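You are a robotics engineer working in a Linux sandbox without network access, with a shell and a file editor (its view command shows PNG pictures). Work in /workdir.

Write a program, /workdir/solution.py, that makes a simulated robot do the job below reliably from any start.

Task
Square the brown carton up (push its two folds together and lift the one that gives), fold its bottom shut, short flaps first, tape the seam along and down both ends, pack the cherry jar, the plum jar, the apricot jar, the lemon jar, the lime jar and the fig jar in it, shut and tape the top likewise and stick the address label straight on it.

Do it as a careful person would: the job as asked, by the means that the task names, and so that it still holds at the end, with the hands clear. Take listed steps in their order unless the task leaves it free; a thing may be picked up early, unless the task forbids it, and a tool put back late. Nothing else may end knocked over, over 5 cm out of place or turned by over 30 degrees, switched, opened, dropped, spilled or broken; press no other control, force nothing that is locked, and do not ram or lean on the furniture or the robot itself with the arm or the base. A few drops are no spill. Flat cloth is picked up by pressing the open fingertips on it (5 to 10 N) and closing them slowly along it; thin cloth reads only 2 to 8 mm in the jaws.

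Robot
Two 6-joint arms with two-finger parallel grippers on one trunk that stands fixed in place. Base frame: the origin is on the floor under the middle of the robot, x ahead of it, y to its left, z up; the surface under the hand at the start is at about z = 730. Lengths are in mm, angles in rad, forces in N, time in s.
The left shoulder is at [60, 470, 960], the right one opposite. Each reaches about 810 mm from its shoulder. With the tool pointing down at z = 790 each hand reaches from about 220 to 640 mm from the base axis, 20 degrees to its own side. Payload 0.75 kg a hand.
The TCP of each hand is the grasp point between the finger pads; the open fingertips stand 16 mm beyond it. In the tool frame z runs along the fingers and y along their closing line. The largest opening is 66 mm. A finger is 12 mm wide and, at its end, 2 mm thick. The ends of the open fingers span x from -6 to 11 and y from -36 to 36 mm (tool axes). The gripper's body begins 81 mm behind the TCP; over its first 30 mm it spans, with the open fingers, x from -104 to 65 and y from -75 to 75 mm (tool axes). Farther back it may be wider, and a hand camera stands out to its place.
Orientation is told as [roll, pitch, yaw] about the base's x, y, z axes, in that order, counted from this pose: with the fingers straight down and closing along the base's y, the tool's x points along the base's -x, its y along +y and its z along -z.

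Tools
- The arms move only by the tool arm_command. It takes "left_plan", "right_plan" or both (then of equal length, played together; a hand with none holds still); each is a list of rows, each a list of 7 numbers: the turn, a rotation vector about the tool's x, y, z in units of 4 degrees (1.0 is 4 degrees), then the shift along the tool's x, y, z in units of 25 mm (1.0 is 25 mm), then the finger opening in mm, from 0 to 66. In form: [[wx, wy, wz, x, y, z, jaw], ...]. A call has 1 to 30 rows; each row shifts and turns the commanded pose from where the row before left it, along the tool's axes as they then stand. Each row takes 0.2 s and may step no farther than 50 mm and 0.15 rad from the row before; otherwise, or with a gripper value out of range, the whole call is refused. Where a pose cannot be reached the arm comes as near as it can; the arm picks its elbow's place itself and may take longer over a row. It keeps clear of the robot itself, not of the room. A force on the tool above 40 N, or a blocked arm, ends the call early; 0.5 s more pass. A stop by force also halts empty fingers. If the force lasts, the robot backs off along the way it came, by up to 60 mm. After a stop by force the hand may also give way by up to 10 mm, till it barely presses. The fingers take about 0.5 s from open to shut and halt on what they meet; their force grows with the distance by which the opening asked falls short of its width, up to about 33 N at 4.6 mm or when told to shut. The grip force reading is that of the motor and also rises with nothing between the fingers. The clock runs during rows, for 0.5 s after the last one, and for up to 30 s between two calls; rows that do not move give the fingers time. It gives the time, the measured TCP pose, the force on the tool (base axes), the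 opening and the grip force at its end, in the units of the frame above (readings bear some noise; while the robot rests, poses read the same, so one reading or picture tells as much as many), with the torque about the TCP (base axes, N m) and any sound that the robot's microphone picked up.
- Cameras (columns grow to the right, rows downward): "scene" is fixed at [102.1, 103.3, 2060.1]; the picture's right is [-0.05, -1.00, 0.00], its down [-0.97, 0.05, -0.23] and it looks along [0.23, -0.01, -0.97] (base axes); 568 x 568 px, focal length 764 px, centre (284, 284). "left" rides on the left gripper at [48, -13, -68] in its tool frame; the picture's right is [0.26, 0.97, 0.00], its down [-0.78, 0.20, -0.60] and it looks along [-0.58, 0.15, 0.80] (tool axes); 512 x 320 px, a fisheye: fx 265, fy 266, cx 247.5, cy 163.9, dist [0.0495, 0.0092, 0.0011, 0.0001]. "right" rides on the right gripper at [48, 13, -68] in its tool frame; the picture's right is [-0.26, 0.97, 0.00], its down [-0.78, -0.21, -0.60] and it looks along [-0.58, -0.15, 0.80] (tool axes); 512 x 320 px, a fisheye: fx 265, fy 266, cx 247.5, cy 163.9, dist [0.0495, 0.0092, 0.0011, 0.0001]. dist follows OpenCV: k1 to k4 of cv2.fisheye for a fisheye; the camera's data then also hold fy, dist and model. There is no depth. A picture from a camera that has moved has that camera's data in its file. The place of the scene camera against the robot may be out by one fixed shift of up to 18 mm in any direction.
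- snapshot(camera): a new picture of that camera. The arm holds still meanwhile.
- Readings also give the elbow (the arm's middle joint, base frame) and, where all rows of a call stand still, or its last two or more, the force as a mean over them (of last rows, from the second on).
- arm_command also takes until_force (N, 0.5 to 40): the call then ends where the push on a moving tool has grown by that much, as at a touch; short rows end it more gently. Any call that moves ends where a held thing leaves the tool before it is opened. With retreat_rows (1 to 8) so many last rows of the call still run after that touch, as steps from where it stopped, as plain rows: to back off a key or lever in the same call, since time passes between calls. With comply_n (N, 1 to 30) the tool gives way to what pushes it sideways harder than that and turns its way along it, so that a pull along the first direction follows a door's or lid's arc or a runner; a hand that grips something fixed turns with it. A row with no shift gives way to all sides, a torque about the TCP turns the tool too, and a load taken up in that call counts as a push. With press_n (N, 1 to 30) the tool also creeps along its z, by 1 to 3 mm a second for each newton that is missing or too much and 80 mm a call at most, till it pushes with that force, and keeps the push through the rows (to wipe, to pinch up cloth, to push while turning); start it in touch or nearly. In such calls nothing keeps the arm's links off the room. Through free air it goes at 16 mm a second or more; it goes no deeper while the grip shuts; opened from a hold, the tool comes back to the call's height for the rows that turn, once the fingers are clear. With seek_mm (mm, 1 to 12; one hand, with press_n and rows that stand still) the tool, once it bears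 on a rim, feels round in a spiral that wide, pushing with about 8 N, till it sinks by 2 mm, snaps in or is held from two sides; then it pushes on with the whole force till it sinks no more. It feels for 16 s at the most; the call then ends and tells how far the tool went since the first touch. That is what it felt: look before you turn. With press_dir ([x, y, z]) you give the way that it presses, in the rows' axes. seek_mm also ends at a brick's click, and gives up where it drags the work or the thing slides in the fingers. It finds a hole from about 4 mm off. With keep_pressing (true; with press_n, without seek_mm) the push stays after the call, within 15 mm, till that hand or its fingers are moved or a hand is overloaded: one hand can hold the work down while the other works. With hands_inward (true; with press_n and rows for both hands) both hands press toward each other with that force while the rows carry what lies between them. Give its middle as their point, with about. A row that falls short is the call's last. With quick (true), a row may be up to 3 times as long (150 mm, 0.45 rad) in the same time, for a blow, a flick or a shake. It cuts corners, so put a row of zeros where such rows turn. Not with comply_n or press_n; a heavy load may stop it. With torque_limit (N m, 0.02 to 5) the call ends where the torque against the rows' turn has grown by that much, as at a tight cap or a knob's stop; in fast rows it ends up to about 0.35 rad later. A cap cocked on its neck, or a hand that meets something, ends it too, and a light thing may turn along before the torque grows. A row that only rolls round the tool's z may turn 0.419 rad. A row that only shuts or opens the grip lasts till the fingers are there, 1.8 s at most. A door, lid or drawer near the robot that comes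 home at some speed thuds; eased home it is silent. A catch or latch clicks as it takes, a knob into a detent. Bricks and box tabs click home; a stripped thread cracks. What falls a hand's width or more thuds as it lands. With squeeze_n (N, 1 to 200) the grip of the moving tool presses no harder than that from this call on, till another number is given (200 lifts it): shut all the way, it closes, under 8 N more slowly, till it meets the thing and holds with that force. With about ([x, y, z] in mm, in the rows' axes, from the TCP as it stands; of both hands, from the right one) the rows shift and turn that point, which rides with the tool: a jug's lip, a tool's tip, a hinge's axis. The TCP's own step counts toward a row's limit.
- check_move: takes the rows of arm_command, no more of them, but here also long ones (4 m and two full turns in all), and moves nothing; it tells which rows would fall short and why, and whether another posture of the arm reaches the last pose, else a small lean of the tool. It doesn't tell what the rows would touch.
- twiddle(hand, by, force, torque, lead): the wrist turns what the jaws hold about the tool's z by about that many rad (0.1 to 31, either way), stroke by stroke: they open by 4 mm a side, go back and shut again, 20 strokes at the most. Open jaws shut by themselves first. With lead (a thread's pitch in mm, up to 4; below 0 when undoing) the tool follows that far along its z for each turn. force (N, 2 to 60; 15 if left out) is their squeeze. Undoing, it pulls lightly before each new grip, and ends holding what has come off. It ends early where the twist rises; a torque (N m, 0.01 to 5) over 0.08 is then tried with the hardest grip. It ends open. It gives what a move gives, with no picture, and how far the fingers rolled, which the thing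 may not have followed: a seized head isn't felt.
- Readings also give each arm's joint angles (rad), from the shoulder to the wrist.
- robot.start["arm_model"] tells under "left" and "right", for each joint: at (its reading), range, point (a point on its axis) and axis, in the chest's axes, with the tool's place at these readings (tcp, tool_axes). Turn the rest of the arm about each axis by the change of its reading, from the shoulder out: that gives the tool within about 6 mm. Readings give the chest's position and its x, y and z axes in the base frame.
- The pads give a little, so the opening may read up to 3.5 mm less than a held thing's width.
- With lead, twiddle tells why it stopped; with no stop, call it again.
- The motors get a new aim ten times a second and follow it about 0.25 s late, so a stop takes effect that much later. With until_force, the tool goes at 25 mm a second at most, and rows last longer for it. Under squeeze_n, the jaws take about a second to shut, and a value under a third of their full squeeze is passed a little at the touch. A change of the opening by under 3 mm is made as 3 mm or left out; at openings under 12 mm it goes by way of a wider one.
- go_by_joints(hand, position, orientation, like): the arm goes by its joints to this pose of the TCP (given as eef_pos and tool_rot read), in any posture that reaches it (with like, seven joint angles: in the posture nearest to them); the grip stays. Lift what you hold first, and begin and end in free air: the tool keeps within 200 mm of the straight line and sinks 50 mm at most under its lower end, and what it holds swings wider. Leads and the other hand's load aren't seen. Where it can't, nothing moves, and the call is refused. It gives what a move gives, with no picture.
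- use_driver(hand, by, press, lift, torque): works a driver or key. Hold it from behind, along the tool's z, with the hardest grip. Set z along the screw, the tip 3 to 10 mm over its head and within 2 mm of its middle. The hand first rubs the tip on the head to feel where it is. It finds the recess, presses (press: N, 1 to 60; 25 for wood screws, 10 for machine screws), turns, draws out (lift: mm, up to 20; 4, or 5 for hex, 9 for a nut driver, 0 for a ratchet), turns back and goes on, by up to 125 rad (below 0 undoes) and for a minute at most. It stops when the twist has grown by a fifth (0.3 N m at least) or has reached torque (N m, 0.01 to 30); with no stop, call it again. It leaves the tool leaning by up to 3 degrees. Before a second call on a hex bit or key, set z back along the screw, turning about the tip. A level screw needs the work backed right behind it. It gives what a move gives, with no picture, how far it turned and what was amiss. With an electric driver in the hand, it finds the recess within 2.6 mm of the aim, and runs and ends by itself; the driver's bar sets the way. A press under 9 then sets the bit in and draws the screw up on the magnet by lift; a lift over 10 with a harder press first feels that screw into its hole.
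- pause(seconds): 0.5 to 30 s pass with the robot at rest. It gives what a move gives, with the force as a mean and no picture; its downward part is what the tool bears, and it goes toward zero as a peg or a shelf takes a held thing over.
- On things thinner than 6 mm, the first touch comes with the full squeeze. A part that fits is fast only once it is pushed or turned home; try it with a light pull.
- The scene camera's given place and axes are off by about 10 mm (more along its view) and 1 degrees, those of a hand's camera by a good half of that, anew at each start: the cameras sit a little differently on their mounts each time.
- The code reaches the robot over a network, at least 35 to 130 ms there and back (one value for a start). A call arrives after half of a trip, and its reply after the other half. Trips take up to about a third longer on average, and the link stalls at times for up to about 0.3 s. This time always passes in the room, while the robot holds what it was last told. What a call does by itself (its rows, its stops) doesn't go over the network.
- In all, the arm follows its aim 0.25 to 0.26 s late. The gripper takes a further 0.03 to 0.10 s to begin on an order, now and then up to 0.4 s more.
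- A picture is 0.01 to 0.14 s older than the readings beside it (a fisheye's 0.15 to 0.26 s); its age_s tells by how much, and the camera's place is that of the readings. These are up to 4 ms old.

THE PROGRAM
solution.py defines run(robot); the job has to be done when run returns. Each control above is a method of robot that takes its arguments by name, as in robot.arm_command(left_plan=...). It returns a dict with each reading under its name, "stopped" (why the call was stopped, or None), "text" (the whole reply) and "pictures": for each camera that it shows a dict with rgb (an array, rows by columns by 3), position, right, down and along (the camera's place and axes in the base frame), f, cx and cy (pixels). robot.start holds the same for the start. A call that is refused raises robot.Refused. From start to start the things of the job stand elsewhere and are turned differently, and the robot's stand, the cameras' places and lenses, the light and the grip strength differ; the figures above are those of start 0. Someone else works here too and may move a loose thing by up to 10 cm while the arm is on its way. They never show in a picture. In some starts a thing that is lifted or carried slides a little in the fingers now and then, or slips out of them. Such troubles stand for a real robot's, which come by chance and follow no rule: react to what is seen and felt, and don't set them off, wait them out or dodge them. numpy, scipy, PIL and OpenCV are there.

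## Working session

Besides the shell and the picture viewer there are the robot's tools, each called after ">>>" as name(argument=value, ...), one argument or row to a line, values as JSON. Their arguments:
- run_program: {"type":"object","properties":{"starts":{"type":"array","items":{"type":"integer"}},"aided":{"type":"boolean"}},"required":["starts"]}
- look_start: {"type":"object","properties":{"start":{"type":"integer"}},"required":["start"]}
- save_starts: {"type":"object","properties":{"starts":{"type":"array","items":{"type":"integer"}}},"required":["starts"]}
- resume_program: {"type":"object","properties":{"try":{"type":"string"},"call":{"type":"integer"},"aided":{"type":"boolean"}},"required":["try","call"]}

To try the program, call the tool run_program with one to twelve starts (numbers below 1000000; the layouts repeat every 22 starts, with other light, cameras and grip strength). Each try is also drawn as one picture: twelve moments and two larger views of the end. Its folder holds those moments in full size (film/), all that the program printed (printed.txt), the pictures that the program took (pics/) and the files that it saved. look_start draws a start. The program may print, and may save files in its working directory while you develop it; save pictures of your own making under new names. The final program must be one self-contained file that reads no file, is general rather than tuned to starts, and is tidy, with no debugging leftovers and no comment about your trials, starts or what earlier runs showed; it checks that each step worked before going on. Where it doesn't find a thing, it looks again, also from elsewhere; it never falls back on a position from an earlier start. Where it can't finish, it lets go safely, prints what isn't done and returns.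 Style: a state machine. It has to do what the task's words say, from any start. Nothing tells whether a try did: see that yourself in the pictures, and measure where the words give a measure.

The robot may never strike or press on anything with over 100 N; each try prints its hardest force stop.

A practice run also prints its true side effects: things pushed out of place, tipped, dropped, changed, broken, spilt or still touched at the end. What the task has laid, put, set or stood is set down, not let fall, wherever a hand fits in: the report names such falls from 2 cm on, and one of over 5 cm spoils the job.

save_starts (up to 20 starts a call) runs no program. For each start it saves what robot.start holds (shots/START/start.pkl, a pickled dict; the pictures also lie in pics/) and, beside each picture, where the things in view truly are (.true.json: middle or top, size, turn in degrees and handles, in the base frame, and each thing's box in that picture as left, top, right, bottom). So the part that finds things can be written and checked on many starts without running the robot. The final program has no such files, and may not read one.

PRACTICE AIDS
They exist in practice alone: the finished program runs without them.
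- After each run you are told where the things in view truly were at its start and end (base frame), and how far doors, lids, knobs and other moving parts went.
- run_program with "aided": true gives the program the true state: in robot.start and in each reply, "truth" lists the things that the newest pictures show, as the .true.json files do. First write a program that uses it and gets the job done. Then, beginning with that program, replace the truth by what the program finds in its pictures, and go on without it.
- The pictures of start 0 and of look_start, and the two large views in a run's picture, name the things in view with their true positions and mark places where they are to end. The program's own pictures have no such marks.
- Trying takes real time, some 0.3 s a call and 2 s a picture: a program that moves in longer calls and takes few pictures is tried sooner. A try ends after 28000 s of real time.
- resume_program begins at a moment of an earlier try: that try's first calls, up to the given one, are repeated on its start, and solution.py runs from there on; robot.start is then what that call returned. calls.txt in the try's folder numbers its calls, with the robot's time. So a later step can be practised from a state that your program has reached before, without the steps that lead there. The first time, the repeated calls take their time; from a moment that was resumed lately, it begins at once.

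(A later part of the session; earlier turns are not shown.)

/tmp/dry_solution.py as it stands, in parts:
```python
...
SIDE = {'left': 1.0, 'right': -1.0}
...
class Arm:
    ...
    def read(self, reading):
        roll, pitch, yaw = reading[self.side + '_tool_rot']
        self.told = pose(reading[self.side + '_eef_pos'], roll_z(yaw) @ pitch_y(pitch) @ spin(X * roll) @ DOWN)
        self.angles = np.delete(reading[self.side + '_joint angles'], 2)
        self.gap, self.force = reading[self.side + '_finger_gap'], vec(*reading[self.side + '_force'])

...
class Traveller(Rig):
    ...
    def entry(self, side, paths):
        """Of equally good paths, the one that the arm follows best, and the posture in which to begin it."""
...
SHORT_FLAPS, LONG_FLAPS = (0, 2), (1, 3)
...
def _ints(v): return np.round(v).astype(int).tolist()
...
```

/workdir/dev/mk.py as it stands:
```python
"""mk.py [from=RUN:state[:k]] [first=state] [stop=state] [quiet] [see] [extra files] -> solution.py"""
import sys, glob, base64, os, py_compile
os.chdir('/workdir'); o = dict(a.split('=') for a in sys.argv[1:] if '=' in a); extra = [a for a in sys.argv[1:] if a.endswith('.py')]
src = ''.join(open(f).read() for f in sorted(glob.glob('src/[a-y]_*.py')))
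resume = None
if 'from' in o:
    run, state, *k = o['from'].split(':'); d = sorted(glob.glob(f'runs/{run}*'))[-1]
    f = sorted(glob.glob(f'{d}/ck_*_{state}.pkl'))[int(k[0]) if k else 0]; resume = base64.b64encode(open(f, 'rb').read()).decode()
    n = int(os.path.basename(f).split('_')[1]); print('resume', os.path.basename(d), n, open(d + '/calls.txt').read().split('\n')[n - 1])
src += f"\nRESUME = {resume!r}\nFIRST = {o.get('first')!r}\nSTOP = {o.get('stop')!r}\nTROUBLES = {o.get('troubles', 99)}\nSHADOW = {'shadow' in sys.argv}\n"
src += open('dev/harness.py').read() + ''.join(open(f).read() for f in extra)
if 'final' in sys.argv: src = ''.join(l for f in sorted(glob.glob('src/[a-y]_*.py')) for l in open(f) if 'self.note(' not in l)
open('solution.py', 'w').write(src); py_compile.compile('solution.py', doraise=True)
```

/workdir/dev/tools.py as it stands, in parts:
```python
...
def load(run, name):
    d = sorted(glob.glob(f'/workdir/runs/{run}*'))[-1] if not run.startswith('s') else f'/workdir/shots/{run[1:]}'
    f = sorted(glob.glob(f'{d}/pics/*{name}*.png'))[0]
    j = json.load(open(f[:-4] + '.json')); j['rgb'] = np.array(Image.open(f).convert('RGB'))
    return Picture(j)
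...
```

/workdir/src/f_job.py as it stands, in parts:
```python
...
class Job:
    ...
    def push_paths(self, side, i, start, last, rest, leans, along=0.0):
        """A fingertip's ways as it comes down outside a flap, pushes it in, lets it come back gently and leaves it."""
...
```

```bash
cd /workdir && for f in runs/09[6-8]_start*/log.txt; do echo $f; grep -v '^     #' $f | grep -A11 -m1 '^flip' | grep -E 'squeezed|turned|down' | sed -E 's/ [SL]\[.*\] t/ t/; s/ g[0-9]+//g; s/ [0-9]d//g' | cut -c8-100; done 2>/dev/null | head -120
```

```text
runs/096_start0/log.txt
 squeezed L e[2,-1,-1] F[-13,17,6] R e[1,-2,-2] F[8,-15,-2] t[0.0,0.0,917.34]
 turned L e[2,-2,2] F[-10,13,4] R e[2,-3,-1] F[8,-12,1] t[1.0,0.01,-0.02]
 down L e[4,-2,6] F[-14,18,12] R e[5,-2,4] F[3,-22,6] t[1.0,0.01,-0.0]
 squeezed L e[2,1,0] F[-8,18,6] R e[4,0,-1] F[4,-16,3] t[1.0,0.01,-0.01]
 turned L e[-1,0,2] F[-1,10,3] R e[3,0,0] F[5,-12,1] t[-0.0,-0.03,867.13]
 down L e[1,0,2] F[-10,20,8] R e[5,0,6] F[-1,-21,7] t[-0.0,-0.0,843.53]
runs/096_start1/log.txt
 squeezed L e[1,-2,-2] F[-11,20,0] R e[6,-3,2] F[7,-19,2] t[0.0,0.0,917.36]
 turned L e[5,-2,1] F[-9,18,5] R e[4,-7,-5] F[7,-18,1] t[1.0,-0.07,-0.01]
 down L e[7,1,5] F[-14,31,14] R e[6,-4,10] F[0,-30,13] t[1.0,0.01,0.0]
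 squeezed L e[5,2,1] F[-6,20,4] R e[5,-2,2] F[-2,-21,4] t[1.0,0.0,-0.01]
 turned L e[1,2,0] F[-1,14,3] R e[3,-2,0] F[5,-13,1] t[0.01,-0.0,867.56]
 down L e[2,1,2] F[-7,21,7] R e[4,-3,2] F[-2,-22,4] t[-0.0,-0.0,843.54]
runs/096_start12/log.txt
 squeezed L e[3,1,2] F[-12,17,6] R e[2,-1,-2] F[17,-9,2] t[-0.0,0.0,917.24]
 turned L e[1,-1,3] F[-10,12,4] R e[3,-3,-1] F[8,-11,1] t[1.0,-0.0,-0.02]
 down L e[3,-1,10] F[-16,23,17] R e[6,-2,7] F[2,-22,8] t[1.0,0.01,-0.0]
 squeezed L e[4,2,0] F[-5,18,5] R e[1,0,0] F[-1,-18,3] t[1.0,0.0,-0.01]
 turned L e[0,-1,0] F[-2,12,3] R e[2,-1,0] F[5,-11,2] t[-0.0,0.01,870.06]
 down L e[2,-2,1] F[-7,19,7] R e[4,-2,1] F[0,-22,4] t[-0.0,0.0,844.28]
runs/096_start14/log.txt
runs/096_start17/log.txt
 squeezed L e[2,-1,-2] F[-12,18,2] R e[2,-3,-10] F[14,-13,-2] t[0.0,0.0,917.24]
 turned L e[1,-1,-1] F[-10,14,4] R e[7,-3,-6] F[8,-12,1] t[1.0,-0.04,-0.0]
 down L e[1,0,5] F[-15,27,16] R e[8,-1,7] F[2,-26,12] t[1.0,0.0,0.0]
 squeezed L e[5,1,1] F[-7,19,4] R e[5,-1,3] F[2,-18,2] t[1.0,-0.0,-0.01]
 turned L e[3,1,1] F[0,14,4] R e[4,-2,1] F[3,-14,1] t[0.01,-0.02,862.96]
 down L e[4,1,5] F[-11,28,11] R e[6,0,9] F[-1,-26,8] t[-0.0,-0.0,843.55]
runs/096_start3/log.txt
runs/096_start7/log.txt
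runs/096_start9/log.txt
runs/097_start0/log.txt
runs/097_start17/log.txt
runs/097_start3/log.txt
runs/097_start4/log.txt
runs/098_start24/log.txt
 squeezed L e[4,-1,-4] F[-11,15,-1] R e[5,-2,-3] F[18,-8,-5] t[0.0,-0.0,917.35]
 turned L e[8,2,-1] F[-8,16,2] R e[7,-1,1] F[8,-16,1] t[1.0,-0.01,-0.02]
 down L e[9,2,3] F[-14,26,12] R e[8,0,8] F[-1,-29,8] t[1.0,0.01,-0.0]
 squeezed L e[3,2,0] F[-5,20,4] R e[3,0,3] F[0,-18,4] t[1.0,0.0,-0.01]
 turned L e[2,2,0] F[0,14,2] R e[1,0,0] F[4,-14,2] t[0.0,-0.0,872.0]
 down L e[2,2,1] F[-5,18,4] R e[1,0,0] F[-4,-21,4] t[0.0,-0.01,845.0]
runs/098_start26/log.txt
 squeezed L e[2,-1,-4] F[-10,15,-1] R e[1,-3,-3] F[8,-13,-4] t[-0.0,-0.0,918.04]
 turned L e[4,-1,-1] F[-10,15,4] R e[0,-4,-3] F[7,-13,1] t[1.0,-0.01,-0.01]
 down L e[5,0,5] F[-14,26,14] R e[1,-3,5] F[-1,-29,11] t[1.0,0.01,0.0]
 squeezed L e[1,1,1] F[-8,17,4] R e[1,-1,-1] F[-1,-19,3] t[1.0,0.01,-0.01]
 turned L e[0,0,3] F[0,12,3] R e[2,-2,-1] F[4,-13,0] t[-0.0,-0.03,868.9]
 down L e[1,0,2] F[-8,22,5] R e[2,-2,2] F[-2,-23,6] t[-0.0,-0.0,843.55]
runs/098_start27/log.txt
 squeezed L e[3,1,-7] F[-11,17,0] R e[3,-2,-5] F[10,-14,-4] t[0.0,-0.01,917.21]
 turned L e[6,2,-2] F[-8,13,3] R e[5,-1,0] F[7,-11,2] t[1.0,0.01,-0.0]
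 down L e[6,3,9] F[-15,26,21] R e[6,1,11] F[-1,-28,11] t[1.0,0.01,0.0]
 squeezed L e[2,1,-1] F[-7,17,5] R e[5,-1,3] F[-3,-20,6] t[1.0,-0.0,-0.02]
 turned L e[2,3,-2] F[1,13,1] R e[2,1,3] F[4,-12,2] t[0.01,0.01,865.75]
 down L e[3,1,2] F[-8,25,9] R e[3,0,7] F[-4,-26,9] t[0.0,0.0,843.5]
runs/098_start28/log.txt
 squeezed L e[2,-1,-2] F[-11,14,-3] R e[1,-3,0] F[12,-10,-4] t[0.0,0.0,917.35]
 turned L e[6,0,4] F[-9,11,4] R e[1,-4,1] F[7,-10,1] t[1.0,-0.03,-0.01]
 down L e[6,0,4] F[-11,17,8] R e[2,-3,7] F[2,-19,6] t[1.0,0.01,-0.0]
 squeezed L e[3,0,2] F[-7,18,2] R e[4,-1,-1] F[2,-17,4] t[1.0,0.01,-0.0]
 turned L e[-1,-1,2] F[-4,12,3] R e[2,-2,-2] F[5,-11,1] t[0.01,-0.08,868.58]
 down L e[1,0,2] F[-7,20,6] R e[5,-1,5] F[-1,-22,7] t[0.0,-0.03,845.93]
runs/098_start30/log.txt
 squeezed L e[2,0,-4] F[-12,15,3] R e[3,-3,-3] F[14,-10,-5] t[0.0,-0.0,917.34]
 turned L e[6,1,-2] F[-9,18,4] R e[7,-1,-1] F[6,-16,2] t[1.0,0.02,-0.01]
 down L e[7,2,7] F[-14,26,18] R e[9,-1,6] F[0,-29,9] t[1.0,0.01,-0.0]
 squeezed L e[3,1,-2] F[-7,16,4] R e[3,-1,2] F[0,-17,4] t[1.0,0.0,-0.02]
 turned L e[1,2,-2] F[-1,12,2] R e[1,-1,1] F[3,-12,2] t[0.01,0.03,865.37]
 down L e[3,0,4] F[-8,25,12] R e[4,-2,4] F[-1,-26,5] t[0.0,0.0,843.5]
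runs/098_start32/log.txt
 squeezed L e[2,1,0] F[-13,16,6] R e[1,-2,2] F[9,-14,-1] t[0.0,-0.0,917.12]
 turned L e[2,1,3] F[-8,13,4] R e[1,-2,0] F[7,-12,0] t[1.0,-0.01,-0.01]
 down L e[4,2,9] F[-13,25,14] R e[3,-1,10] F[0,-25,9] t[1.0,0.01,-0.0]
 squeezed L e[4,1,2] F[-5,17,4] R e[2,-2,2] F[-2,-20,4] t[1.0,0.01,-0.01]
 turned L e[-1,1,0] F[-2,12,2] R e[0,-1,1] F[5,-12,1] t[0.01,0.01,872.12]
 down L e[0,0,0] F[-6,16,5] R e[2,-2,1] F[-1,-19,2] t[0.01,0.0,845.0]
runs/098_start33/log.txt
 squeezed L e[0,0,-3] F[-12,18,6] R e[0,-2,-5] F[13,-12,-2] t[0.0,0.0,917.25]
 turned L e[-1,-4,-1] F[-10,14,5] R e[4,-4,-6] F[7,-15,0] t[1.0,-0.03,-0.01]
 down L e[1,-2,6] F[-16,28,15] R e[7,-1,6] F[1,-25,10] t[1.0,0.01,0.0]
 squeezed L e[2,2,-2] F[-7,15,3] R e[1,0,-1] F[-1,-17,3] t[1.0,0.0,-0.0]
 turned L e[1,0,-1] F[0,10,2] R e[2,-1,-1] F[4,-12,0] t[-0.01,0.01,862.18]
 down L e[2,0,8] F[-12,27,16] R e[4,-1,6] F[-2,-24,10] t[-0.0,-0.0,843.54]
runs/098_start35/log.txt
 squeezed L e[1,0,-4] F[-12,16,3] R e[1,-1,-6] F[10,-13,-5] t[-0.0,0.0,917.36]
 turned L e[1,1,-2] F[-9,12,3] R e[-1,-2,-2] F[7,-11,1] t[1.0,0.03,-0.01]
 down L e[4,1,5] F[-8,12,10] R e[3,0,7] F[2,-20,9] t[1.0,0.01,0.0]
 squeezed L e[1,2,-6] F[-3,16,3] R e[1,0,-1] F[-1,-19,4] t[1.0,0.0,-0.01]
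 turned L e[-2,2,-4] F[-1,9,3] R e[-3,1,-1] F[3,-9,2] t[0.01,0.0,860.92]
 down L e[1,1,5] F[-9,22,15] R e[-1,0,7] F[-5,-24,10] t[0.01,-0.0,843.31]
runs/098_start36/log.txt
 squeezed L e[0,-1,-1] F[-12,17,4] R e[1,-4,-3] F[11,-13,-3] t[0.0,-0.0,917.33]
 turned L e[3,-3,0] F[-9,14,4] R e[1,-8,-5] F[8,-13,1] t[1.0,-0.02,-0.01]
 down L e[2,-3,5] F[-14,20,12] R e[2,-6,3] F[3,-21,8] t[1.0,0.01,-0.0]
 squeezed L e[2,2,-1] F[-8,20,4] R e[4,0,0] F[2,-17,4] t[1.0,0.0,-0.01]
 turned L e[1,0,-1] F[-1,15,4] R e[2,-2,-3] F[4,-13,2] t[0.01,-0.04,861.24]
 down L e[2,1,4] F[-9,26,10] R e[4,-1,9] F[-5,-28,12] t[0.0,0.0,843.5]
runs/098_start37/log.txt
 squeezed L e[4,0,0] F[-14,19,3] R e[4,-3,-3] F[13,-14,1] t[-0.0,-0.0,917.25]
 turned L e[5,0,2] F[-9,15,4] R e[6,-3,-3] F[8,-13,1] t[1.0,-0.02,-0.0]
 down L e[6,1,9] F[-14,26,16] R e[8,-2,8] F[1,-27,11] t[1.0,0.01,-0.0]
 squeezed L e[5,1,0] F[-6,18,4] R e[3,-2,3] F[-1,-19,4] t[1.0,0.0,-0.01]
 turned L e[2,1,-1] F[-1,14,2] R e[2,-1,3] F[5,-12,2] t[0.0,0.02,870.05]
 down L e[4,1,1] F[-5,20,6] R e[4,-2,2] F[-2,-22,3] t[-0.0,0.0,843.97]
runs/098_start38/log.txt
 squeezed L e[2,-1,4] F[-12,17,4] R e[6,-1,-7] F[18,-9,-3] t[0.0,-0.0,917.12]
 turned L e[3,-1,3] F[-11,16,4] R e[13,-2,-7] F[9,-16,0] t[1.0,-0.07,-0.01]
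 squeezed L e[3,0,2] F[-8,18,5] R e[5,-2,3] F[-2,-20,4] t[1.0,0.01,-0.0]
runs/098_start43/log.txt
```

```bash
cd /workdir && for f in runs/09[6-8]_start*/log.txt; do grep -q '^fold_over' $f && echo $f; grep -v '^     #' $f | grep -B1 -A9 -m1 '^fold_over' | grep -E 'look|28 L|46 L|taken|out L|pinned|both' | sed -E 's/ [0-9]d//g; s/ t\[.*//' | cut -c9-130; done 2>/dev/null | head -120
```

```text
runs/096_start1/log.txt
 look 735-741 [0.95] S[370,34,37,0,76,-8,80,-41] err[0.3,-0.8,0.3,-0.3,-0.2,-1.8,0.0,0.0]
 28 L e[0,0,7] F[1,-1,3] g0 R e[-3,-1,1] F[-1,7,0] g11 S[370,36,40,0,99,14,94,-38]
 look 762-771 [0.96] S[347,26,55,-1,76,5,80,-43] err[0.0,0.6,0.7,-1.1,-0.3,-0.5,0.9,0.0]
runs/096_start12/log.txt
look 602-608 [0.95] S[370,32,36,0,76,-7,79,-41] err[-0.1,-1.7,0.4,-0.2,-0.5,-1.8,0.0,1.0]
28 L e[1,-4,1] F[2,0,4] g0 R e[-2,2,3] F[-1,6,0] g11 S[373,33,38,0,105,14,88,-42]
46 L e[1,-4,-1] F[4,-3,4] g0 R e[1,1,6] F[-4,-2,7] g10 S[372,42,45,0,104,32,88,-42]
 look 630-639 [0.95] S[344,24,57,0,76,4,80,-41] err[-0.4,-1.4,0.3,-0.2,-0.5,-1.3,0.6,0.0]
runs/096_start17/log.txt
look 597-603 [0.95] S[363,31,36,0,74,-5,80,-41] err[0.7,1.0,0.1,-0.7,-0.8,-0.0,0.3,-0.4]
28 L e[2,1,6] F[3,-1,3] g0 R e[-3,0,0] F[1,7,-2] g10 S[363,32,39,0,100,16,93,-40]
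46 L e[1,1,6] F[2,1,2] g0 R e[0,0,6] F[-5,-5,14] g9 S[363,32,39,0,100,36,94,-40]
taken L e[1,2,2] F[-6,8,3] g0 R e[1,0,6] F[-1,0,11] g8 S[363,32,39,0,86,42,95,-40]
out L e[2,0,3] F[-6,5,3] g0 R e[1,1,4] F[2,5,-4] g20 S[365,28,39,0,86,40,86,-40]
pinned L e[3,-1,9] F[-4,5,24] g0 R e[0,1,5] F[1,4,-4] g20 S[365,28,39,0,90,90,90,-40]
 both L e[4,-1,9] F[-5,6,29] g0 R e[2,5,14] F[0,0,13] g0 S[365,28,39,0,90,90,90,90]
 look 637-643 [0.95] S[367,29,39,0,87,51,87,50] err[1.8,0.7,0.2,0.3,-0.1,-1.8,-0.2,-1.5]
runs/098_start24/log.txt
look 607-613 [0.93] S[363,30,37,-1,76,-8,80,-34] err[-1.6,1.8,1.5,-1.5,0.0,0.1,0.0,-2.9]
 28 L e[6,-1,10] F[2,0,7] g0 R e[-1,-1,4] F[1,8,-4] g10 S[365,27,36,0,111,19,87,-31]
 46 L e[2,-4,7] F[0,-1,5] g0 R e[3,-2,9] F[-6,-6,21] g10 S[366,29,37,0,113,36,103,-34]
 taken L e[3,2,1] F[-7,8,6] g0 R e[4,-2,10] F[-6,-5,23] g11 S[366,30,37,0,86,42,103,-34]
 out L e[4,1,0] F[-4,7,3] g0 R e[5,0,7] F[2,5,-4] g20 S[370,20,37,0,85,35,86,-31]
 pinned L e[5,0,8] F[-4,3,23] g0 R e[5,-1,7] F[1,4,-4] g20 S[370,21,37,0,90,90,90,-34]
 both L e[6,-1,8] F[-4,3,26] g0 R e[1,1,14] F[-1,-1,10] g0 S[371,20,37,0,90,90,90,90]
 look 646-652 [0.95] S[370,21,38,1,87,53,87,50] err[-0.2,0.2,0.2,0.6,-0.1,0.4,-0.3,0.0]
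runs/098_start26/log.txt
 look 623-629 [0.95] S[364,30,36,0,74,-8,83,-40] err[-0.7,-0.1,0.3,-0.2,-1.1,-2.0,3.4,0.9]
 28 L e[-2,-4,3] F[1,-2,5] g0 R e[0,0,1] F[1,8,-3] g9 S[367,32,39,0,112,18,87,-41]
 46 L e[-3,-3,2] F[0,-1,5] g0 R e[3,-1,3] F[-4,-4,16] g8 S[368,31,38,0,117,40,106,-41]
 taken L e[-1,-2,2] F[-6,8,4] g0 R e[4,-2,3] F[-2,-1,11] g8 S[369,31,37,0,86,44,107,-41]
 out L e[-3,-5,2] F[-5,5,3] g0 R e[5,0,3] F[2,5,-3] g20 S[367,20,40,0,85,37,86,-41]
 pinned L e[0,-6,8] F[-4,5,27] g0 R e[5,-1,3] F[3,4,-5] g20 S[368,20,40,0,90,90,90,-41]
 both L e[0,-6,8] F[-5,5,29] g0 R e[2,2,12] F[2,1,9] g0 S[368,19,40,0,90,90,90,90]
 look 662-668 [0.95] S[366,21,40,0,87,53,88,50] err[-1.5,0.7,0.2,-0.1,-0.1,0.1,1.0,-1.3]
runs/098_start28/log.txt
 look 850-856 [0.94] S[361,32,35,0,78,-7,83,-40] err[-0.5,1.5,0.5,-0.8,-0.9,0.5,3.8,-1.2]
 28 L e[-1,-3,1] F[0,-2,5] g0 R e[-2,-2,0] F[0,7,0] g11 S[364,35,40,0,114,15,90,-38]
 46 L e[-2,-3,1] F[-4,3,1] g0 R e[2,-3,5] F[-2,-2,8] g11 S[364,36,41,0,113,37,101,-38]
 taken L e[-1,-2,3] F[-5,8,4] g0 R e[2,-4,5] F[0,-2,8] g9 S[363,37,41,0,86,43,101,-38]
 out L e[-2,-4,3] F[-5,5,2] g0 R e[-1,-1,6] F[2,4,-3] g20 S[362,32,42,0,86,42,86,-38]
 pinned L e[2,-5,7] F[-3,3,22] g0 R e[-1,-2,7] F[3,4,-4] g20 S[362,32,42,0,90,90,90,-38]
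 both L e[2,-6,7] F[-2,3,25] g0 R e[0,3,13] F[0,0,8] g0 S[362,31,42,0,90,90,90,90]
runs/098_start30/log.txt
 look 656-662 [0.94] S[360,28,35,0,78,-7,78,-44] err[-0.1,0.3,0.3,-0.4,-0.9,-0.9,0.0,-1.1]
 28 L e[0,-3,6] F[1,-1,5] g0 R e[-1,2,2] F[2,6,0] g10 S[360,27,34,0,113,19,89,-43]
 46 L e[0,-4,5] F[0,-2,5] g0 R e[1,1,10] F[-6,-4,22] g10 S[361,29,36,0,121,36,101,-43]
 taken L e[0,0,3] F[-6,10,4] g0 R e[4,0,8] F[-1,-1,9] g9 S[361,33,37,0,86,46,87,-43]
 out L e[-1,-3,4] F[-6,5,2] g0 R e[1,2,4] F[2,4,-3] g20 S[361,28,38,0,86,44,86,-43]
 pinned L e[2,-4,9] F[-3,5,26] g0 R e[1,0,4] F[1,4,-3] g20 S[362,28,38,0,90,90,90,-43]
 both L e[2,-4,8] F[-4,4,27] g0 R e[2,3,15] F[-1,0,9] g0 S[362,27,38,0,90,90,90,90]
 look 697-703 [0.95] S[361,28,38,-1,87,53,87,50] err[-0.7,0.3,0.2,-0.9,-0.1,-0.1,-0.3,0.0]
runs/098_start32/log.txt
 look 754-760 [0.93] S[364,34,38,0,73,-8,80,-41] err[-0.6,1.3,-0.2,-0.5,-0.8,-0.5,0.0,-1.5]
 28 L e[3,1,9] F[2,0,7] g0 R e[-2,-1,0] F[2,8,-4] g10 S[365,32,38,1,107,20,92,-39]
 46 L e[2,1,8] F[0,2,7] g0 R e[-1,-2,6] F[-10,-9,32] g10 S[364,33,39,1,110,38,105,-39]
 taken L e[1,3,0] F[-6,8,4] g0 R e[1,-2,6] F[-2,-5,15] g8 S[365,34,38,1,86,42,106,-39]
 out L e[0,0,0] F[-4,5,3] g0 R e[-3,0,1] F[2,6,-3] g20 S[363,25,41,1,85,37,86,-39]
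 pinned L e[3,-2,8] F[-5,5,25] g0 R e[-3,-1,2] F[2,4,-3] g20 S[363,25,41,1,90,90,90,-39]
 both L e[4,-3,7] F[-6,6,29] g0 R e[5,3,15] F[1,-1,11] g0 S[364,24,41,1,90,90,90,90]
 look 795-801 [0.95] S[364,26,40,1,87,51,87,50] err[0.9,1.6,-0.6,0.5,-0.5,-2.1,-0.7,-1.0]
runs/098_start33/log.txt
 look 771-777 [0.95] S[359,28,35,0,76,-6,79,-43] err[0.2,0.3,0.0,0.0,-0.7,-0.4,-0.2,-1.3]
 28 L e[0,-5,7] F[1,-2,5] g0 R e[-3,-3,0] F[0,8,-2] g10 S[360,27,36,0,110,21,94,-41]
 46 L e[0,-5,7] F[0,-1,6] g0 R e[-1,-2,7] F[-4,-2,18] g9 S[360,26,35,0,114,40,105,-41]
 taken L e[0,-1,3] F[-5,8,3] g0 R e[-1,-3,7] F[-2,-3,14] g9 S[360,26,35,0,86,41,106,-41]
 out L e[-1,-4,3] F[-5,5,1] g0 R e[-1,-3,1] F[3,4,-3] g20 S[358,2,42,0,84,28,84,-41]
 pinned L e[5,-7,9] F[3,-5,17] g0 R e[-2,-3,1] F[2,3,-3] g20 S[361,-3,40,0,90,90,90,-41]
 both L e[5,-7,9] F[2,-3,23] g0 R e[4,0,7] F[0,0,5] g0 S[361,-3,40,0,90,90,90,-74]
 look 812-818 [0.97] S[361,-2,40,0,87,51,87,-44] err[0.2,1.3,-0.5,0.3,-0.1,-1.6,-0.2,-2.4]
runs/098_start35/log.txt
 look 660-666 [0.94] S[363,29,35,0,78,-7,78,-40] err[-0.9,-0.7,0.8,-0.3,-0.9,0.1,0.0,0.4]
 28 L e[-3,-3,-2] F[1,-2,4] g0 R e[-3,-2,2] F[1,6,0] g11 S[368,33,39,0,120,16,88,-41]
 46 L e[-4,-3,-3] F[-4,1,1] g0 R e[-1,-3,4] F[-2,-4,10] g10 S[369,38,43,0,118,37,105,-41]
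 taken L e[-1,1,0] F[-6,12,5] g0 R e[1,-4,4] F[0,-4,6] g10 S[370,37,42,0,87,47,104,-41]
 out L e[-5,-6,2] F[-4,4,4] g0 R e[-2,1,7] F[1,4,-4] g20 S[361,10,42,0,85,35,86,-40]
 pinned L e[-2,-7,9] F[-1,0,25] g0 R e[-3,0,8] F[1,5,-3] g20 S[361,10,42,0,90,90,90,-40]
 both L e[-1,-7,9] F[-3,1,29] g0 R e[2,2,13] F[0,1,10] g0 S[361,10,42,0,90,90,90,90]
runs/098_start37/log.txt
 look 629-635 [0.93] S[365,31,37,0,73,-7,80,-42] err[-1.2,-0.3,0.8,-0.2,-1.4,-0.5,0.4,-1.2]
 28 L e[2,1,8] F[1,2,6] g0 R e[-2,1,0] F[-1,5,0] g10 S[366,31,36,0,110,20,93,-41]
 46 L e[-2,-2,8] F[-1,0,5] g0 R e[-1,1,8] F[-8,-5,25] g10 S[367,34,37,0,112,38,105,-41]
 taken L e[1,0,2] F[-5,8,5] g0 R e[1,0,7] F[-1,1,14] g8 S[367,33,37,0,86,45,106,-41]
 out L e[1,-2,2] F[-4,7,3] g0 R e[2,-1,1] F[2,5,-4] g20 S[367,25,39,0,86,40,86,-41]
 pinned L e[3,-4,8] F[-4,4,26] g0 R e[2,-2,1] F[2,5,-2] g20 S[367,25,39,0,90,90,90,-41]
 both L e[3,-4,8] F[-3,3,27] g0 R e[3,4,15] F[2,2,10] g0 S[368,25,39,0,90,90,90,90]
 look 667-673 [0.95] S[367,25,39,0,87,52,87,50] err[-0.4,-0.3,-0.0,0.3,-0.1,-0.8,-0.3,-0.9]
```

```bash
cd /workdir && grep -v '^     #' runs/098_start36/log.txt | grep -E '^[a-zA-Z]|look|pair|  \[[0-9]+\] at |note' | grep -v heard | cut -c1-200 | sed -n '1,200p' | awk 'NR<=62 || NR>88' | head -120
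```

```text
survey @0
  [45] look 24-30 [0.95] L[472,326,-38,2] err[-3.8,0.7,0.2,0.0]
make_room @31
  [55] at jar R e[-1,0,3] 1d F[-4,-3,2] g66 L[475,325,-38,2] t[-0.01,1.0,0.0]
make_room @51
  [78] at jar R e[4,2,5] 1d F[-5,-6,2] g66 L[476,325,-38,2] t[0.01,1.0,0.02]
make_room @70
  [101] at jar R e[1,-1,-2] 0d F[-4,-6,1] g66 L[475,325,-38,2] t[0.0,1.0,0.0]
  note: ['stopped in row 6 (right hand): the held thing left the tool; the commanded pose is now the measured one']
TROUBLE make_room a move was cut short: stopped in row 6 (right hand): the held thing left the tool; the commanded pose is now the measured one [1638, 1631, 1617, 1581, 391, 404, 429]
  [105] at R e[0,-1,0] 0d F[0,1,1] g0 L[475,325,-38,2] t[0.0,1.0,0.0]
recover @81
  [118] look 85-93 [0.94] L[474,327,-38,2] err[-1.8,1.7,0.2,-0.4]
make_room @93
  [130] at jar R e[4,2,6] 0d F[-4,-7,2] g66 L[475,325,-38,2] t[0.0,1.0,0.0]
make_room @119
  [177] at jar L e[4,0,4] 1d F[-7,6,2] g66 L[475,326,-38,2] t[-0.0,1.0,-0.0]
make_room @152
slide @152
  [216] look 160-166 [0.95] L[450,251,-40,2] err[-3.5,-0.1,0.3,0.0]
make_room @166
slide @166
  [235] look 172-178 [0.96] L[408,214,-11,2] err[-3.1,0.3,0.7,0.0]
make_room @178
square @178
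  [281] look 203-209 [0.97] L[394,180,-12,86] err[-3.2,-0.6,0.3,0.3]
stand @209
  [306] look 217-223 [0.93] S[342,115,47,-10,0,0,0,0] err[-2.3,-1.0,0.7,-0.9,0.0,-0.3,0.0,0.8]
crease @223
  [326] look 232-238 [0.91] S[353,110,50,-7,17,-4,1,2] err[-1.1,-1.2,0.9,-0.0,-0.4,-2.2,1.2,2.7]
crease @238
  [345] look 245-251 [0.93] S[348,115,49,-5,17,-4,17,1] err[-1.2,-0.9,0.9,-0.4,-0.4,-2.2,-1.0,2.4]
fold_short @251
  [354] pair L e[-2,2,4] 1d F[2,0,2] g0 R e[-1,1,0] 0d F[0,2,3] g0 S[350,115,48,-5,18,-2,18,-1] t[0.0,0.0,916.96]
  note: ['stopped in row 18 (left hand): the force on the tool passed its limit at 44 N (the readings are from after the stop); the commanded pose is now the me']
TROUBLE fold_short a move was cut short: stopped in row 18 (left hand): the force on the tool passed its limit at 44 N (the readings are from after the stop); the comman [1798, 1791, 391, 404, 429]
  [358] at L e[-1,0,1] 0d F[1,0,4] g0 R e[0,-1,1] 0d F[0,1,3] g0 S[348,121,48,-2,103,2,101,-2] t[-0.0,0.0,916.97]
recover @258
  [376] look 263-271 [0.94] S[343,112,48,-2,56,-1,52,0] err[-0.1,-1.9,0.7,0.0,-0.2,-2.4,-3.8,1.4]
fold_short @271
  [384] pair L e[-2,1,2] 0d F[2,0,2] g0 R e[-2,0,4] 0d F[1,1,2] g0 S[344,113,47,-2,56,1,55,-1] t[-0.0,0.0,916.97]
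  note: ['stopped in row 17 (left hand): the force on the tool passed its limit at 44 N (the readings are from after the stop); the commanded pose is now the me']
TROUBLE fold_short a move was cut short: stopped in row 17 (left hand): the force on the tool passed its limit at 44 N (the readings are from after the stop); the comman [1798, 1791, 391, 404, 429]
  [388] at L e[-1,0,1] 0d F[0,0,3] g0 R e[0,-1,0] 0d F[1,2,2] g0 S[344,112,47,-2,102,2,115,-3] t[0.0,0.0,916.97]
recover @278
  [406] look 283-291 [0.94] S[336,103,47,-2,56,-1,61,0] err[-0.5,-1.3,0.1,0.1,-1.8,-1.6,-4.0,1.5]
fold_short @291
  [414] pair L e[-1,1,4] 0d F[1,-1,2] g0 R e[-3,-1,2] 0d F[1,0,3] g0 S[337,104,47,-3,58,1,65,-2] t[0.0,0.0,916.97]
  [422] pair L e[-11,-14,15] 2d F[-7,-10,16] g0 R e[13,4,17] 3d F[14,22,11] g0 S[338,100,47,-3,138,-1,137,-2] t[0.0,0.0,916.96]
  [425] pair L e[-1,0,3] 0d F[0,-1,-4] g0 R e[-2,-2,0] 1d F[2,8,-1] g0 S[338,102,47,-3,81,-1,80,-2] t[0.0,0.0,916.97]
  [426] pair L e[0,0,4] 0d F[-1,-1,-3] g0 R e[-2,0,-1] 0d F[0,0,-2] g0 S[338,102,47,-3,81,-1,80,-2] t[0.0,0.0,916.97]
  [433] look 299-305 [0.94] S[336,102,48,-2,80,-2,80,0] err[-1.2,-0.8,0.7,0.2,-0.9,-1.0,-0.7,1.5]
fold_long @305
  [481] look 320-327 [0.95] S[336,46,36,0,85,-1,85,30] err[-0.1,-1.9,0.8,0.2,0.7,-1.4,0.0,0.0]
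fold_last @327
  [511] look 336-342 [0.95] S[334,49,36,0,85,31,85,28] err[-1.3,-1.4,0.5,0.6,-1.3,-0.2,0.0,0.0]
press_long @342
  [519] pair L e[-2,2,-2] 1d F[0,0,2] g0 R e[0,-2,7] 0d F[2,0,2] g0 S[335,50,36,-1,86,31,86,28] t[0.0,0.0,916.97]
  [525] pair L e[6,-3,14] 2d F[1,-1,18] g0 R e[4,0,16] 2d F[-3,-2,8] g0 S[343,41,36,0,90,90,90,90] t[0.0,0.0,916.98]
  [528] pair L e[0,3,0] 0d F[3,-6,-2] g0 R e[1,-1,0] 0d F[0,0,-3] g0 S[340,46,36,0,87,50,87,50] t[0.0,0.0,916.97]
  [529] pair L e[-1,1,-1] 0d F[0,-1,-4] g0 R e[0,-2,5] 0d F[-7,-5,-2] g0 S[340,46,36,0,87,50,87,50] t[0.0,0.0,916.97]
  [535] look 350-356 [0.96] S[338,45,36,0,85,50,85,47] err[-2.0,-1.4,0.6,-0.4,-2.2,-0.1,0.0,0.0]
TROUBLE pack a move was cut short: stopped in row 1 (right hand): the force on the tool passed its limit at 41 N (the readings are from after the stop); the comman [2115, 1590, 457, 404, 429]
  [963] at R e[0,0,1] 0d F[-1,1,4] g47 S[351,73,52,0,-45,-41,-44,-95] t[0.0,-0.01,843.61]
recover @622
return_jar @626
  [993] look 634-642 [0.96] S[349,71,53,0,-49,-41,-44,-40] err[-0.3,-2.9,0.9,-0.5,-3.5,-0.8,0.0,0.0]
draw_near @642
  [1017] look 655-661 [0.98] S[350,5,45,0,-47,-41,-44,-56] err[-0.2,-1.0,0.2,-0.2,0.0,-0.4,0.3,0.0]
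pack @661
  [1026] at jar R e[-1,0,0] 1d F[1,0,2] g66 S[351,5,44,0,-47,-41,-44,-56] t[-0.01,-0.01,843.9]
  [1055] look 681-687 [0.97] S[355,7,46,1,-47,-41,-44,-56] err[-0.4,-0.6,-0.0,0.6,0.0,-0.5,0.2,0.0]
pack @687
  [1066] at jar L e[5,0,8] 1d F[-7,6,5] g66 S[341,-16,42,0,-86,-41,-44,-53] t[0.0,-0.0,843.75]
  [1088] look 706-712 [0.96] S[337,-17,44,0,-47,-41,-44,-56] err[-0.7,-0.9,0.2,0.3,0.0,-0.5,0.1,-3.1]
pack @712
  [1097] at jar L e[1,4,-1] 0d F[-7,5,3] g65 S[339,-15,43,0,-47,-41,-44,-56] t[0.01,0.0,844.23]
  [1126] look 728-734 [0.97] S[331,-15,42,1,-47,-41,-44,-56] err[0.4,-0.7,0.2,0.5,0.0,-0.6,0.0,-3.3]
pack @734
TROUBLE pack out of reach: fig [2121]
  [1126] at S[331,-15,41,0,-47,-41,-44,-53] t[-0.0,0.0,843.34]
recover @735
  [1135] look 738-744 [0.97] S[331,-15,42,1,-48,-40,-45,-56] err[-0.1,-0.7,0.2,0.5,0.0,0.6,-0.6,-3.3]
pack @744
TROUBLE pack out of reach: fig [2121]
  [1135] at S[331,-15,41,0,-48,-41,-44,-53] t[-0.0,0.0,843.34]
```

```bash
cd /workdir && grep -A14 -m1 '^fold_short @251' runs/098_start36/log.txt | cut -c1-200;  grep -A13 -m1 '^fold_short @291' runs/098_start36/log.txt | cut -c1-200; for f in runs/098_start*/log.txt; do grep -v '^     #' $f | grep -A2 '^fold_short' | grep pair | awk 'NR%2==0' | cut -c9-125; done
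```

```text
fold_short @251
     #252 l n18 lag[-165,130,32] 110d dq[12.1,-52.5,48.0,-40.8,-16.8,112.1] F[-8,3,-3] g0.0
     #252 r n18 lag[6,-370,43] 46d dq[-44.0,-33.8,17.9,33.3,48.8,-50.5] F[-2,-5,1] g0.0
     #253 l n1 lag[2,-1,3] 1d dq[-0.0,-0.3,-0.4,0.2,-0.3,-0.4] F[10,-4,1] g0.0
     #253 r n1 lag[-1,8,14] 3d dq[0.0,-0.4,-1.4,0.4,-1.0,-0.3] F[1,-1,2] g0.0
     #254 l n1 lag[-6,2,12] 1d dq[-0.2,-2.1,1.0,0.3,0.4,-0.5] F[9,-3,2] g0.0
     #254 r n1 lag[1,-2,1] 1d dq[0.2,-0.4,0.8,-1.9,-0.0,1.4] F[-3,-5,-1] g0.0
     #255 r n1 lag[2,4,15] 2d dq[0.3,-0.3,-1.8,-1.0,1.0,1.3] F[-1,-2,2] g0.0
     #256 l n3 lag[-4,2,60] 2d dq[-0.1,-3.6,-5.9,1.2,6.1,5.1] F[2,0,2] g0.0
     #256 r n3 lag[1,1,55] 1d dq[0.2,-3.4,-5.5,5.2,6.4,-7.7] F[0,2,3] g0.0
  [354] pair L e[-2,2,4] 1d F[2,0,2] g0 R e[-1,1,0] 0d F[0,2,3] g0 S[350,115,48,-5,18,-2,18,-1] t[0.0,0.0,916.96]
  note: ['stopped in row 18 (left hand): the force on the tool passed its limit at 44 N (the readings are from after the stop); the commanded pose is now the me']
     #257 l n30 lag[31,37,50] 10d dq[-7.8,4.4,-13.1,4.9,18.2,-2.2] F[1,0,4] g0.0
     #257 r n30 lag[-37,-42,58] 8d dq[4.9,-14.8,15.8,-16.6,-1.9,17.6] F[0,1,3] g0.0
TROUBLE fold_short a move was cut short: stopped in row 18 (left hand): the force on the tool passed its limit at 44 N (the readings are from after the stop); the comman [1798, 1791, 391, 404, 429]
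fold_short @291
     #292 l n17 lag[-132,168,32] 110d dq[6.5,-47.5,40.6,-41.8,-9.6,109.6] F[-7,3,-2] g0.0
     #292 r n17 lag[-10,-388,47] 49d dq[-42.6,-37.0,23.6,32.8,48.9,-48.0] F[-2,-6,0] g0.0
     #293 l n1 lag[2,1,2] 0d dq[-0.2,0.2,-0.8,0.1,0.4,0.2] F[8,-4,1] g0.0
     #293 r n1 lag[-2,5,2] 1d dq[0.3,0.3,-0.8,0.0,0.0,0.4] F[2,8,0] g0.0
     #294 l n1 lag[-5,2,13] 2d dq[-0.2,-2.5,1.4,0.5,-0.4,-1.3] F[6,-3,-1] g0.0
     #294 r n1 lag[-5,-4,15] 2d dq[0.3,-2.8,2.1,-0.8,-1.6,0.9] F[0,2,-3] g0.0
     #295 l n3 lag[-5,4,62] 2d dq[-0.2,-4.7,-4.7,0.4,5.5,5.5] F[1,-1,2] g0.0
     #295 r n3 lag[-3,-2,74] 3d dq[0.2,-5.8,-5.1,6.4,6.3,-7.2] F[1,0,3] g0.0
  [414] pair L e[-1,1,4] 0d F[1,-1,2] g0 R e[-3,-1,2] 0d F[1,0,3] g0 S[337,104,47,-3,58,1,65,-2] t[0.0,0.0,916.97]
     #296 l n30 lag[11,20,76] 13d dq[-6.8,-1.2,-7.5,9.2,17.0,-1.0] F[-7,-9,17] g0.0
     #296 r n30 lag[-17,-4,71] 13d dq[3.8,-10.5,8.0,-17.0,-4.2,16.7] F[13,21,10] g0.0
     #297 l n4 lag[6,17,-15] 2d dq[-1.5,0.6,1.4,-2.2,-1.0,-1.3] F[-7,-10,16] g0.0
     #297 r n4 lag[-16,-9,-14] 3d dq[1.1,-0.3,2.3,1.5,0.9,0.7] F[14,22,11] g0.0
pair L e[-11,-18,12] 2d F[-4,-11,21] g0 R e[15,4,18] 3d F[14,18,12] g0 S[354,113,50,-4,137,-1,136,-2] t[-0.0,0.0,916.
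pair L e[-3,-2,0] 0d F[-2,0,3] g0 R e[9,7,11] 2d F[4,2,7] g0 S[346,9,45,0,136,-41,136,-42] t[-0.0,-0.0,843.4]
pair L e[-9,-18,13] 2d F[-7,-7,17] g0 R e[12,5,15] 3d F[11,16,10] g0 S[352,112,50,-3,137,-1,136,-2] t[0.0,0.0,916.97]
pair L e[-2,-2,0] 0d F[0,-2,3] g0 R e[12,10,14] 3d F[2,0,11] g0 S[360,12,46,0,130,-43,136,-42] t[0.0,-0.0,843.4]
pair L e[-8,-15,12] 2d F[-6,-8,14] g0 R e[13,8,22] 4d F[12,22,14] g0 S[356,116,51,-4,137,-1,135,-2] t[0.0,0.0,916.97]
pair L e[-8,-16,12] 2d F[-5,-8,17] g0 R e[14,7,16] 3d F[11,19,11] g0 S[348,110,50,-3,137,-2,136,-2] t[0.0,0.0,916.97]
 pair L e[-6,-4,0] 1d F[-3,-2,4] g0 R e[8,4,7] 1d F[0,-1,4] g0 S[338,1,42,0,136,-44,136,-40] t[0.0,-0.0,843.38]
pair L e[-8,-18,13] 2d F[-4,-10,19] g0 R e[16,5,18] 4d F[14,20,11] g0 S[356,112,49,-3,137,-1,136,-2] t[0.0,0.0,916.97
 pair L e[-2,-5,6] 1d F[-1,-2,5] g0 R e[9,4,6] 2d F[0,-2,3] g0 S[340,7,41,0,136,-42,135,-44] t[0.0,-0.0,843.39]
pair L e[-8,-15,10] 2d F[-5,-4,16] g0 R e[7,13,39] 8d F[2,4,27] g0 S[355,118,48,-3,137,1,114,-3] t[0.0,0.0,916.97]
pair L e[-9,-19,11] 3d F[-5,-10,17] g0 R e[14,5,16] 4d F[15,22,8] g0 S[362,117,47,-3,137,0,136,-2] t[0.0,0.0,916.96]
 pair L e[-6,-3,-1] 0d F[0,-1,3] g0 R e[12,8,15] 3d F[3,0,9] g0 S[355,31,42,1,129,-43,136,-41] t[-0.0,-0.0,843.41]
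pair L e[-11,-17,15] 2d F[-7,-10,21] g0 R e[15,7,19] 4d F[13,23,12] g0 S[352,116,51,-3,136,-2,135,-2] t[0.0,0.0,916.9
 pair L e[-3,-3,1] 1d F[0,-2,4] g0 R e[13,6,15] 3d F[3,2,9] g0 S[353,12,44,0,132,-41,136,-43] t[0.0,-0.0,843.4]
pair L e[-7,-20,24] 4d F[-8,-8,26] g0 R e[12,4,12] 2d F[10,14,9] g0 S[347,108,51,-3,136,-1,136,-2] t[-0.0,0.0,916.97]
 pair L e[-8,-6,4] 1d F[-2,-5,4] g0 R e[8,4,7] 2d F[0,-3,3] g0 S[332,0,41,0,136,-43,133,-41] t[-0.0,-0.0,843.4]
pair L e[-2,1,2] 0d F[2,0,2] g0 R e[-2,0,4] 0d F[1,1,2] g0 S[344,113,47,-2,56,1,55,-1] t[-0.0,0.0,916.97]
pair L e[-11,-14,15] 2d F[-7,-10,16] g0 R e[13,4,17] 3d F[14,22,11] g0 S[338,100,47,-3,138,-1,137,-2] t[0.0,0.0,916.9
pair L e[-6,-14,12] 2d F[-5,-8,16] g0 R e[6,9,28] 4d F[4,10,18] g0 S[353,121,50,-3,137,1,136,-2] t[-0.0,0.0,916.97]
pair L e[-2,-3,2] 1d F[0,-1,3] g0 R e[12,8,16] 3d F[2,0,14] g0 S[349,17,45,0,130,-42,136,-41] t[-0.0,-0.0,843.39]
pair L e[-11,-16,13] 2d F[-6,-9,18] g0 R e[17,6,17] 4d F[15,23,12] g0 S[355,113,49,-4,137,-2,136,-3] t[0.0,0.0,916.98
```

```bash
cd /workdir && grep -v '^     #' runs/098_start36/log.txt | grep -A45 -m1 '^spread' | grep -v ' spread L' | cut -c1-200; grep -B12 -m1 '^TROUBLE pack' runs/098_start36/log.txt | cut -c1-200;
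```

```text
spread @498
  [805] look 507-513 [0.97] S[347,4,44,1,2,-42,-1,-40] err[0.7,-1.6,-0.4,0.8,0.0,-0.8,-0.6,0.0]
spread @513
  [832] look 522-528 [0.98] S[347,2,42,1,-49,-41,-44,-40] err[0.8,-1.9,-0.1,0.8,0.0,-0.3,0.6,0.0]
pack @528
  [843] at jar R e[2,-3,2] 0d F[-4,-3,1] g66 S[348,4,42,0,-49,-41,-44,-40] t[-0.0,-0.01,843.91]
  [846] lifted R e[2,-4,-6] 1d F[0,0,-5] g47 S[348,4,42,0,-49,-41,-44,-40] t[0.01,-0.01,843.76]
  [857] jar down R e[-3,0,2] 1d F[1,1,5] g47 S[346,4,42,0,-49,-41,-44,-40] t[-0.0,-0.01,843.68]
  [868] look 547-553 [0.98] S[343,4,42,1,-49,-41,-44,-40] err[-0.2,-1.6,-0.1,0.8,0.0,-0.4,0.5,0.0]
pack @553
  [877] at jar R e[0,2,3] 1d F[1,1,2] g66 S[345,5,42,0,-49,-41,-44,-40] t[0.0,-0.01,844.04]
  [880] lifted R e[-1,2,-1] 1d F[0,0,-4] g47 S[345,5,42,0,-49,-41,-44,-40] t[0.0,-0.01,844.04]
  [891] jar down R e[2,-1,4] 0d F[0,1,1] g47 S[346,4,42,0,-49,-41,-44,-40] t[-0.0,-0.01,843.67]
  [900] look 571-577 [0.97] S[349,0,42,1,-49,-41,-44,-40] err[-0.2,-1.9,-0.1,0.8,0.0,-0.7,0.4,0.0]
pack @577
  [907] at jar R e[-1,3,-3] 1d F[2,0,2] g66 S[349,2,42,0,-49,-41,-44,-39] t[-0.0,-0.01,843.76]
  [910] lifted R e[1,1,-10] 1d F[0,1,-4] g47 S[349,2,42,0,-49,-41,-44,-39] t[-0.01,-0.0,843.71]
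  [924] jar down R e[-1,0,-1] 0d F[1,2,2] g47 S[349,4,42,0,-45,-41,-44,-40] t[0.0,0.0,843.63]
  [936] look 596-602 [0.98] S[348,6,44,1,-49,-41,-44,-40] err[0.7,-1.4,-0.4,1.0,0.0,-0.7,0.3,0.0]
pack @602
  [945] at jar R e[0,1,2] 1d F[1,1,4] g66 S[348,6,43,0,-49,-41,-44,-40] t[-0.01,-0.01,843.92]
  [948] lifted R e[0,-2,-1] 0d F[0,0,-4] g47 S[348,6,43,0,-49,-41,-44,-39] t[-0.01,-0.01,843.98]
  note: ['stopped in row 1 (right hand): the force on the tool passed its limit at 41 N (the readings are from after the stop); the commanded pose is now the me']
TROUBLE pack a move was cut short: stopped in row 1 (right hand): the force on the tool passed its limit at 41 N (the readings are from after the stop); the comman [2115, 1590, 457, 404, 429]
  [963] at R e[0,0,1] 0d F[-1,1,4] g47 S[351,73,52,0,-45,-41,-44,-95] t[0.0,-0.01,843.61]
recover @622
return_jar @626
  [982] jar down R e[-1,1,-1] 0d F[2,1,1] g47 S[349,72,53,0,-49,-41,-44,-40] t[-0.01,0.0,844.19]
  [993] look 634-642 [0.96] S[349,71,53,0,-49,-41,-44,-40] err[-0.3,-2.9,0.9,-0.5,-3.5,-0.8,0.0,0.0]
draw_near @642
  [1006] pinched 2.6 L e[0,-1,-4] 1d F[-2,5,2] g3 R e[-1,-1,0] 0d F[2,1,2] g66 S[349,73,52,0,-45,-41,-44,-40] t[0.0,-0.0,843.34]
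  [1017] look 655-661 [0.98] S[350,5,45,0,-47,-41,-44,-56] err[-0.2,-1.0,0.2,-0.2,0.0,-0.4,0.3,0.0]
pack @661
  [1026] at jar R e[-1,0,0] 1d F[1,0,2] g66 S[351,5,44,0,-47,-41,-44,-56] t[-0.01,-0.01,843.9]
  [1030] lifted R e[2,-1,-5] 1d F[-1,0,-5] g47 S[351,5,44,0,-47,-41,-44,-53] t[-0.01,-0.01,843.93]
  [1044] jar down R e[-1,2,-1] 0d F[-2,-1,3] g47 S[354,6,45,0,-45,-41,-44,-53] t[0.0,-0.01,843.8]
     #612 r n6 lag[-16,7,-95] 1d dq[2.0,11.7,4.7,4.0,-16.0,-4.4] F[0,0,-4] g46.6
  [948] lifted R e[0,-2,-1] 0d F[0,0,-4] g47 S[348,6,43,0,-49,-41,-44,-39] t[-0.01,-0.01,843.98]
     #613 r n30 lag[-90,-213,-70] 178d dq[-19.6,-25.0,54.3,24.9,-10.2,152.8] F[-5,-9,-2] g46.6
     #614 r n4 lag[0,-31,5] 26d dq[-2.7,-5.5,8.1,3.3,-0.6,22.8] F[-5,-10,-2] g46.6
     #615 r n1 lag[-5,9,10] 2d dq[0.7,-0.7,-0.5,0.6,-0.7,-0.4] F[7,12,-1] g46.6
     #616 r n1 lag[3,-4,21] 2d dq[-0.4,-2.9,1.5,-0.3,-1.0,0.2] F[0,0,-4] g46.6
     #617 r n1 lag[-7,4,32] 4d dq[0.5,-3.4,0.5,0.7,-0.6,0.2] F[-5,-9,-4] g46.6
     #618 r n6 lag[-6,-3,82] 9d dq[0.5,-13.3,10.6,-0.9,-6.4,2.6] F[-8,-13,22] g46.6
     #619 r n1 lag[-8,-1,-31] 3d dq[0.2,2.4,0.7,1.1,-0.3,-0.3] F[-7,-13,32] g46.7
     #620 r n1 lag[-16,-2,-40] 5d dq[0.9,3.5,0.2,1.3,0.7,0.4] F[2,-4,34] g46.9
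  note: ['stopped in row 1 (right hand): the force on the tool passed its limit at 41 N (the readings are from after the stop); the commanded pose is now the me']
     #621 r n1 lag[-24,-6,-67] 7d dq[1.1,5.9,0.2,2.2,0.9,0.2] F[-1,1,4] g46.6
TROUBLE pack a move was cut short: stopped in row 1 (right hand): the force on the tool passed its limit at 41 N (the readings are from after the stop); the comman [2115, 1590, 457, 404, 429]
```

```bash
cd /workdir && cat dev/env.py && python3 dev/mk.py troubles=5 >/dev/null; cat > /tmp/a1.py <<'E'
exec(open('/workdir/dev/env.py').read())
import glob
for s in (24,26,27,28,30,32,33,35,36,37,38):
  for f in sorted(glob.glob(f'/workdir/runs/098_start{s}/ck_*_fold_short.pkl')):
    j,_=pickle.load(open(f,'rb')); c=j.carton
    if c.upright: continue
    out=[]
    for side,i in zip(SIDE,SHORT_FLAPS):
        ps=j.push_paths(side,i,c.flaps[i],150,82,(45,30)); q,p=j.rig.entry(side,ps)
        R=c.T[:3,:3].T@p[8][:3,:3]
        out.append(f"{side[0]} n{len(ps)} lean{math.degrees(math.acos(-R[2,2])):.0f} z{np.round(R[:,2],2)}")
    print(s,_ints(c.values),out)
E
timeout 300 python3 /tmp/a1.py
```

```text
import sys, glob, pickle
exec(''.join(open(f).read() for f in sorted(glob.glob('/workdir/src/[a-y]_*.py'))))
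np.set_printoptions(precision=2, suppress=True, linewidth=170)
class _R: start = pickle.load(open('/workdir/shots/0/start.pkl', 'rb'))
job = Job(_R); rig = job.rig
def best(side, paths):
    return max([rig.ease(side, q, p) for p in paths for q in postures(side, p[0])] + [-1])
def limits(side, path):
    q = postures(side, path[0]); 
    if not q: return 'far'
    q = q[0]; out = [q]
    for T in path[1:]:
        q = nearest_posture(side, T, q)
        if q is None: return 'far'
        out.append(q)
    return np.min(out, 0), np.max(out, 0)
import types
M = types.ModuleType('sol'); sys.modules['sol'] = M; M.__dict__.update(globals())
def ck(run, state, k=0):
    global job, rig
    job, _ = pickle.load(open(sorted(glob.glob(f'/workdir/runs/{run}*/ck_*_{state}.pkl'))[k], 'rb')); rig = job.rig
    for a in rig.arms.values(): a.__dict__.setdefault('bearing', np.zeros(3))
def pic(f):
    d = pickle.load(open(f, 'rb')); p = Picture.__new__(Picture); p.__dict__.update(d['pic']); return p, dTraceback (most recent call last):
  File "/tmp/a1.py", line 12, in <module>
    print(s,_ints(c.values),out)
            ^^^^^
NameError: name '_ints' is not defined
```

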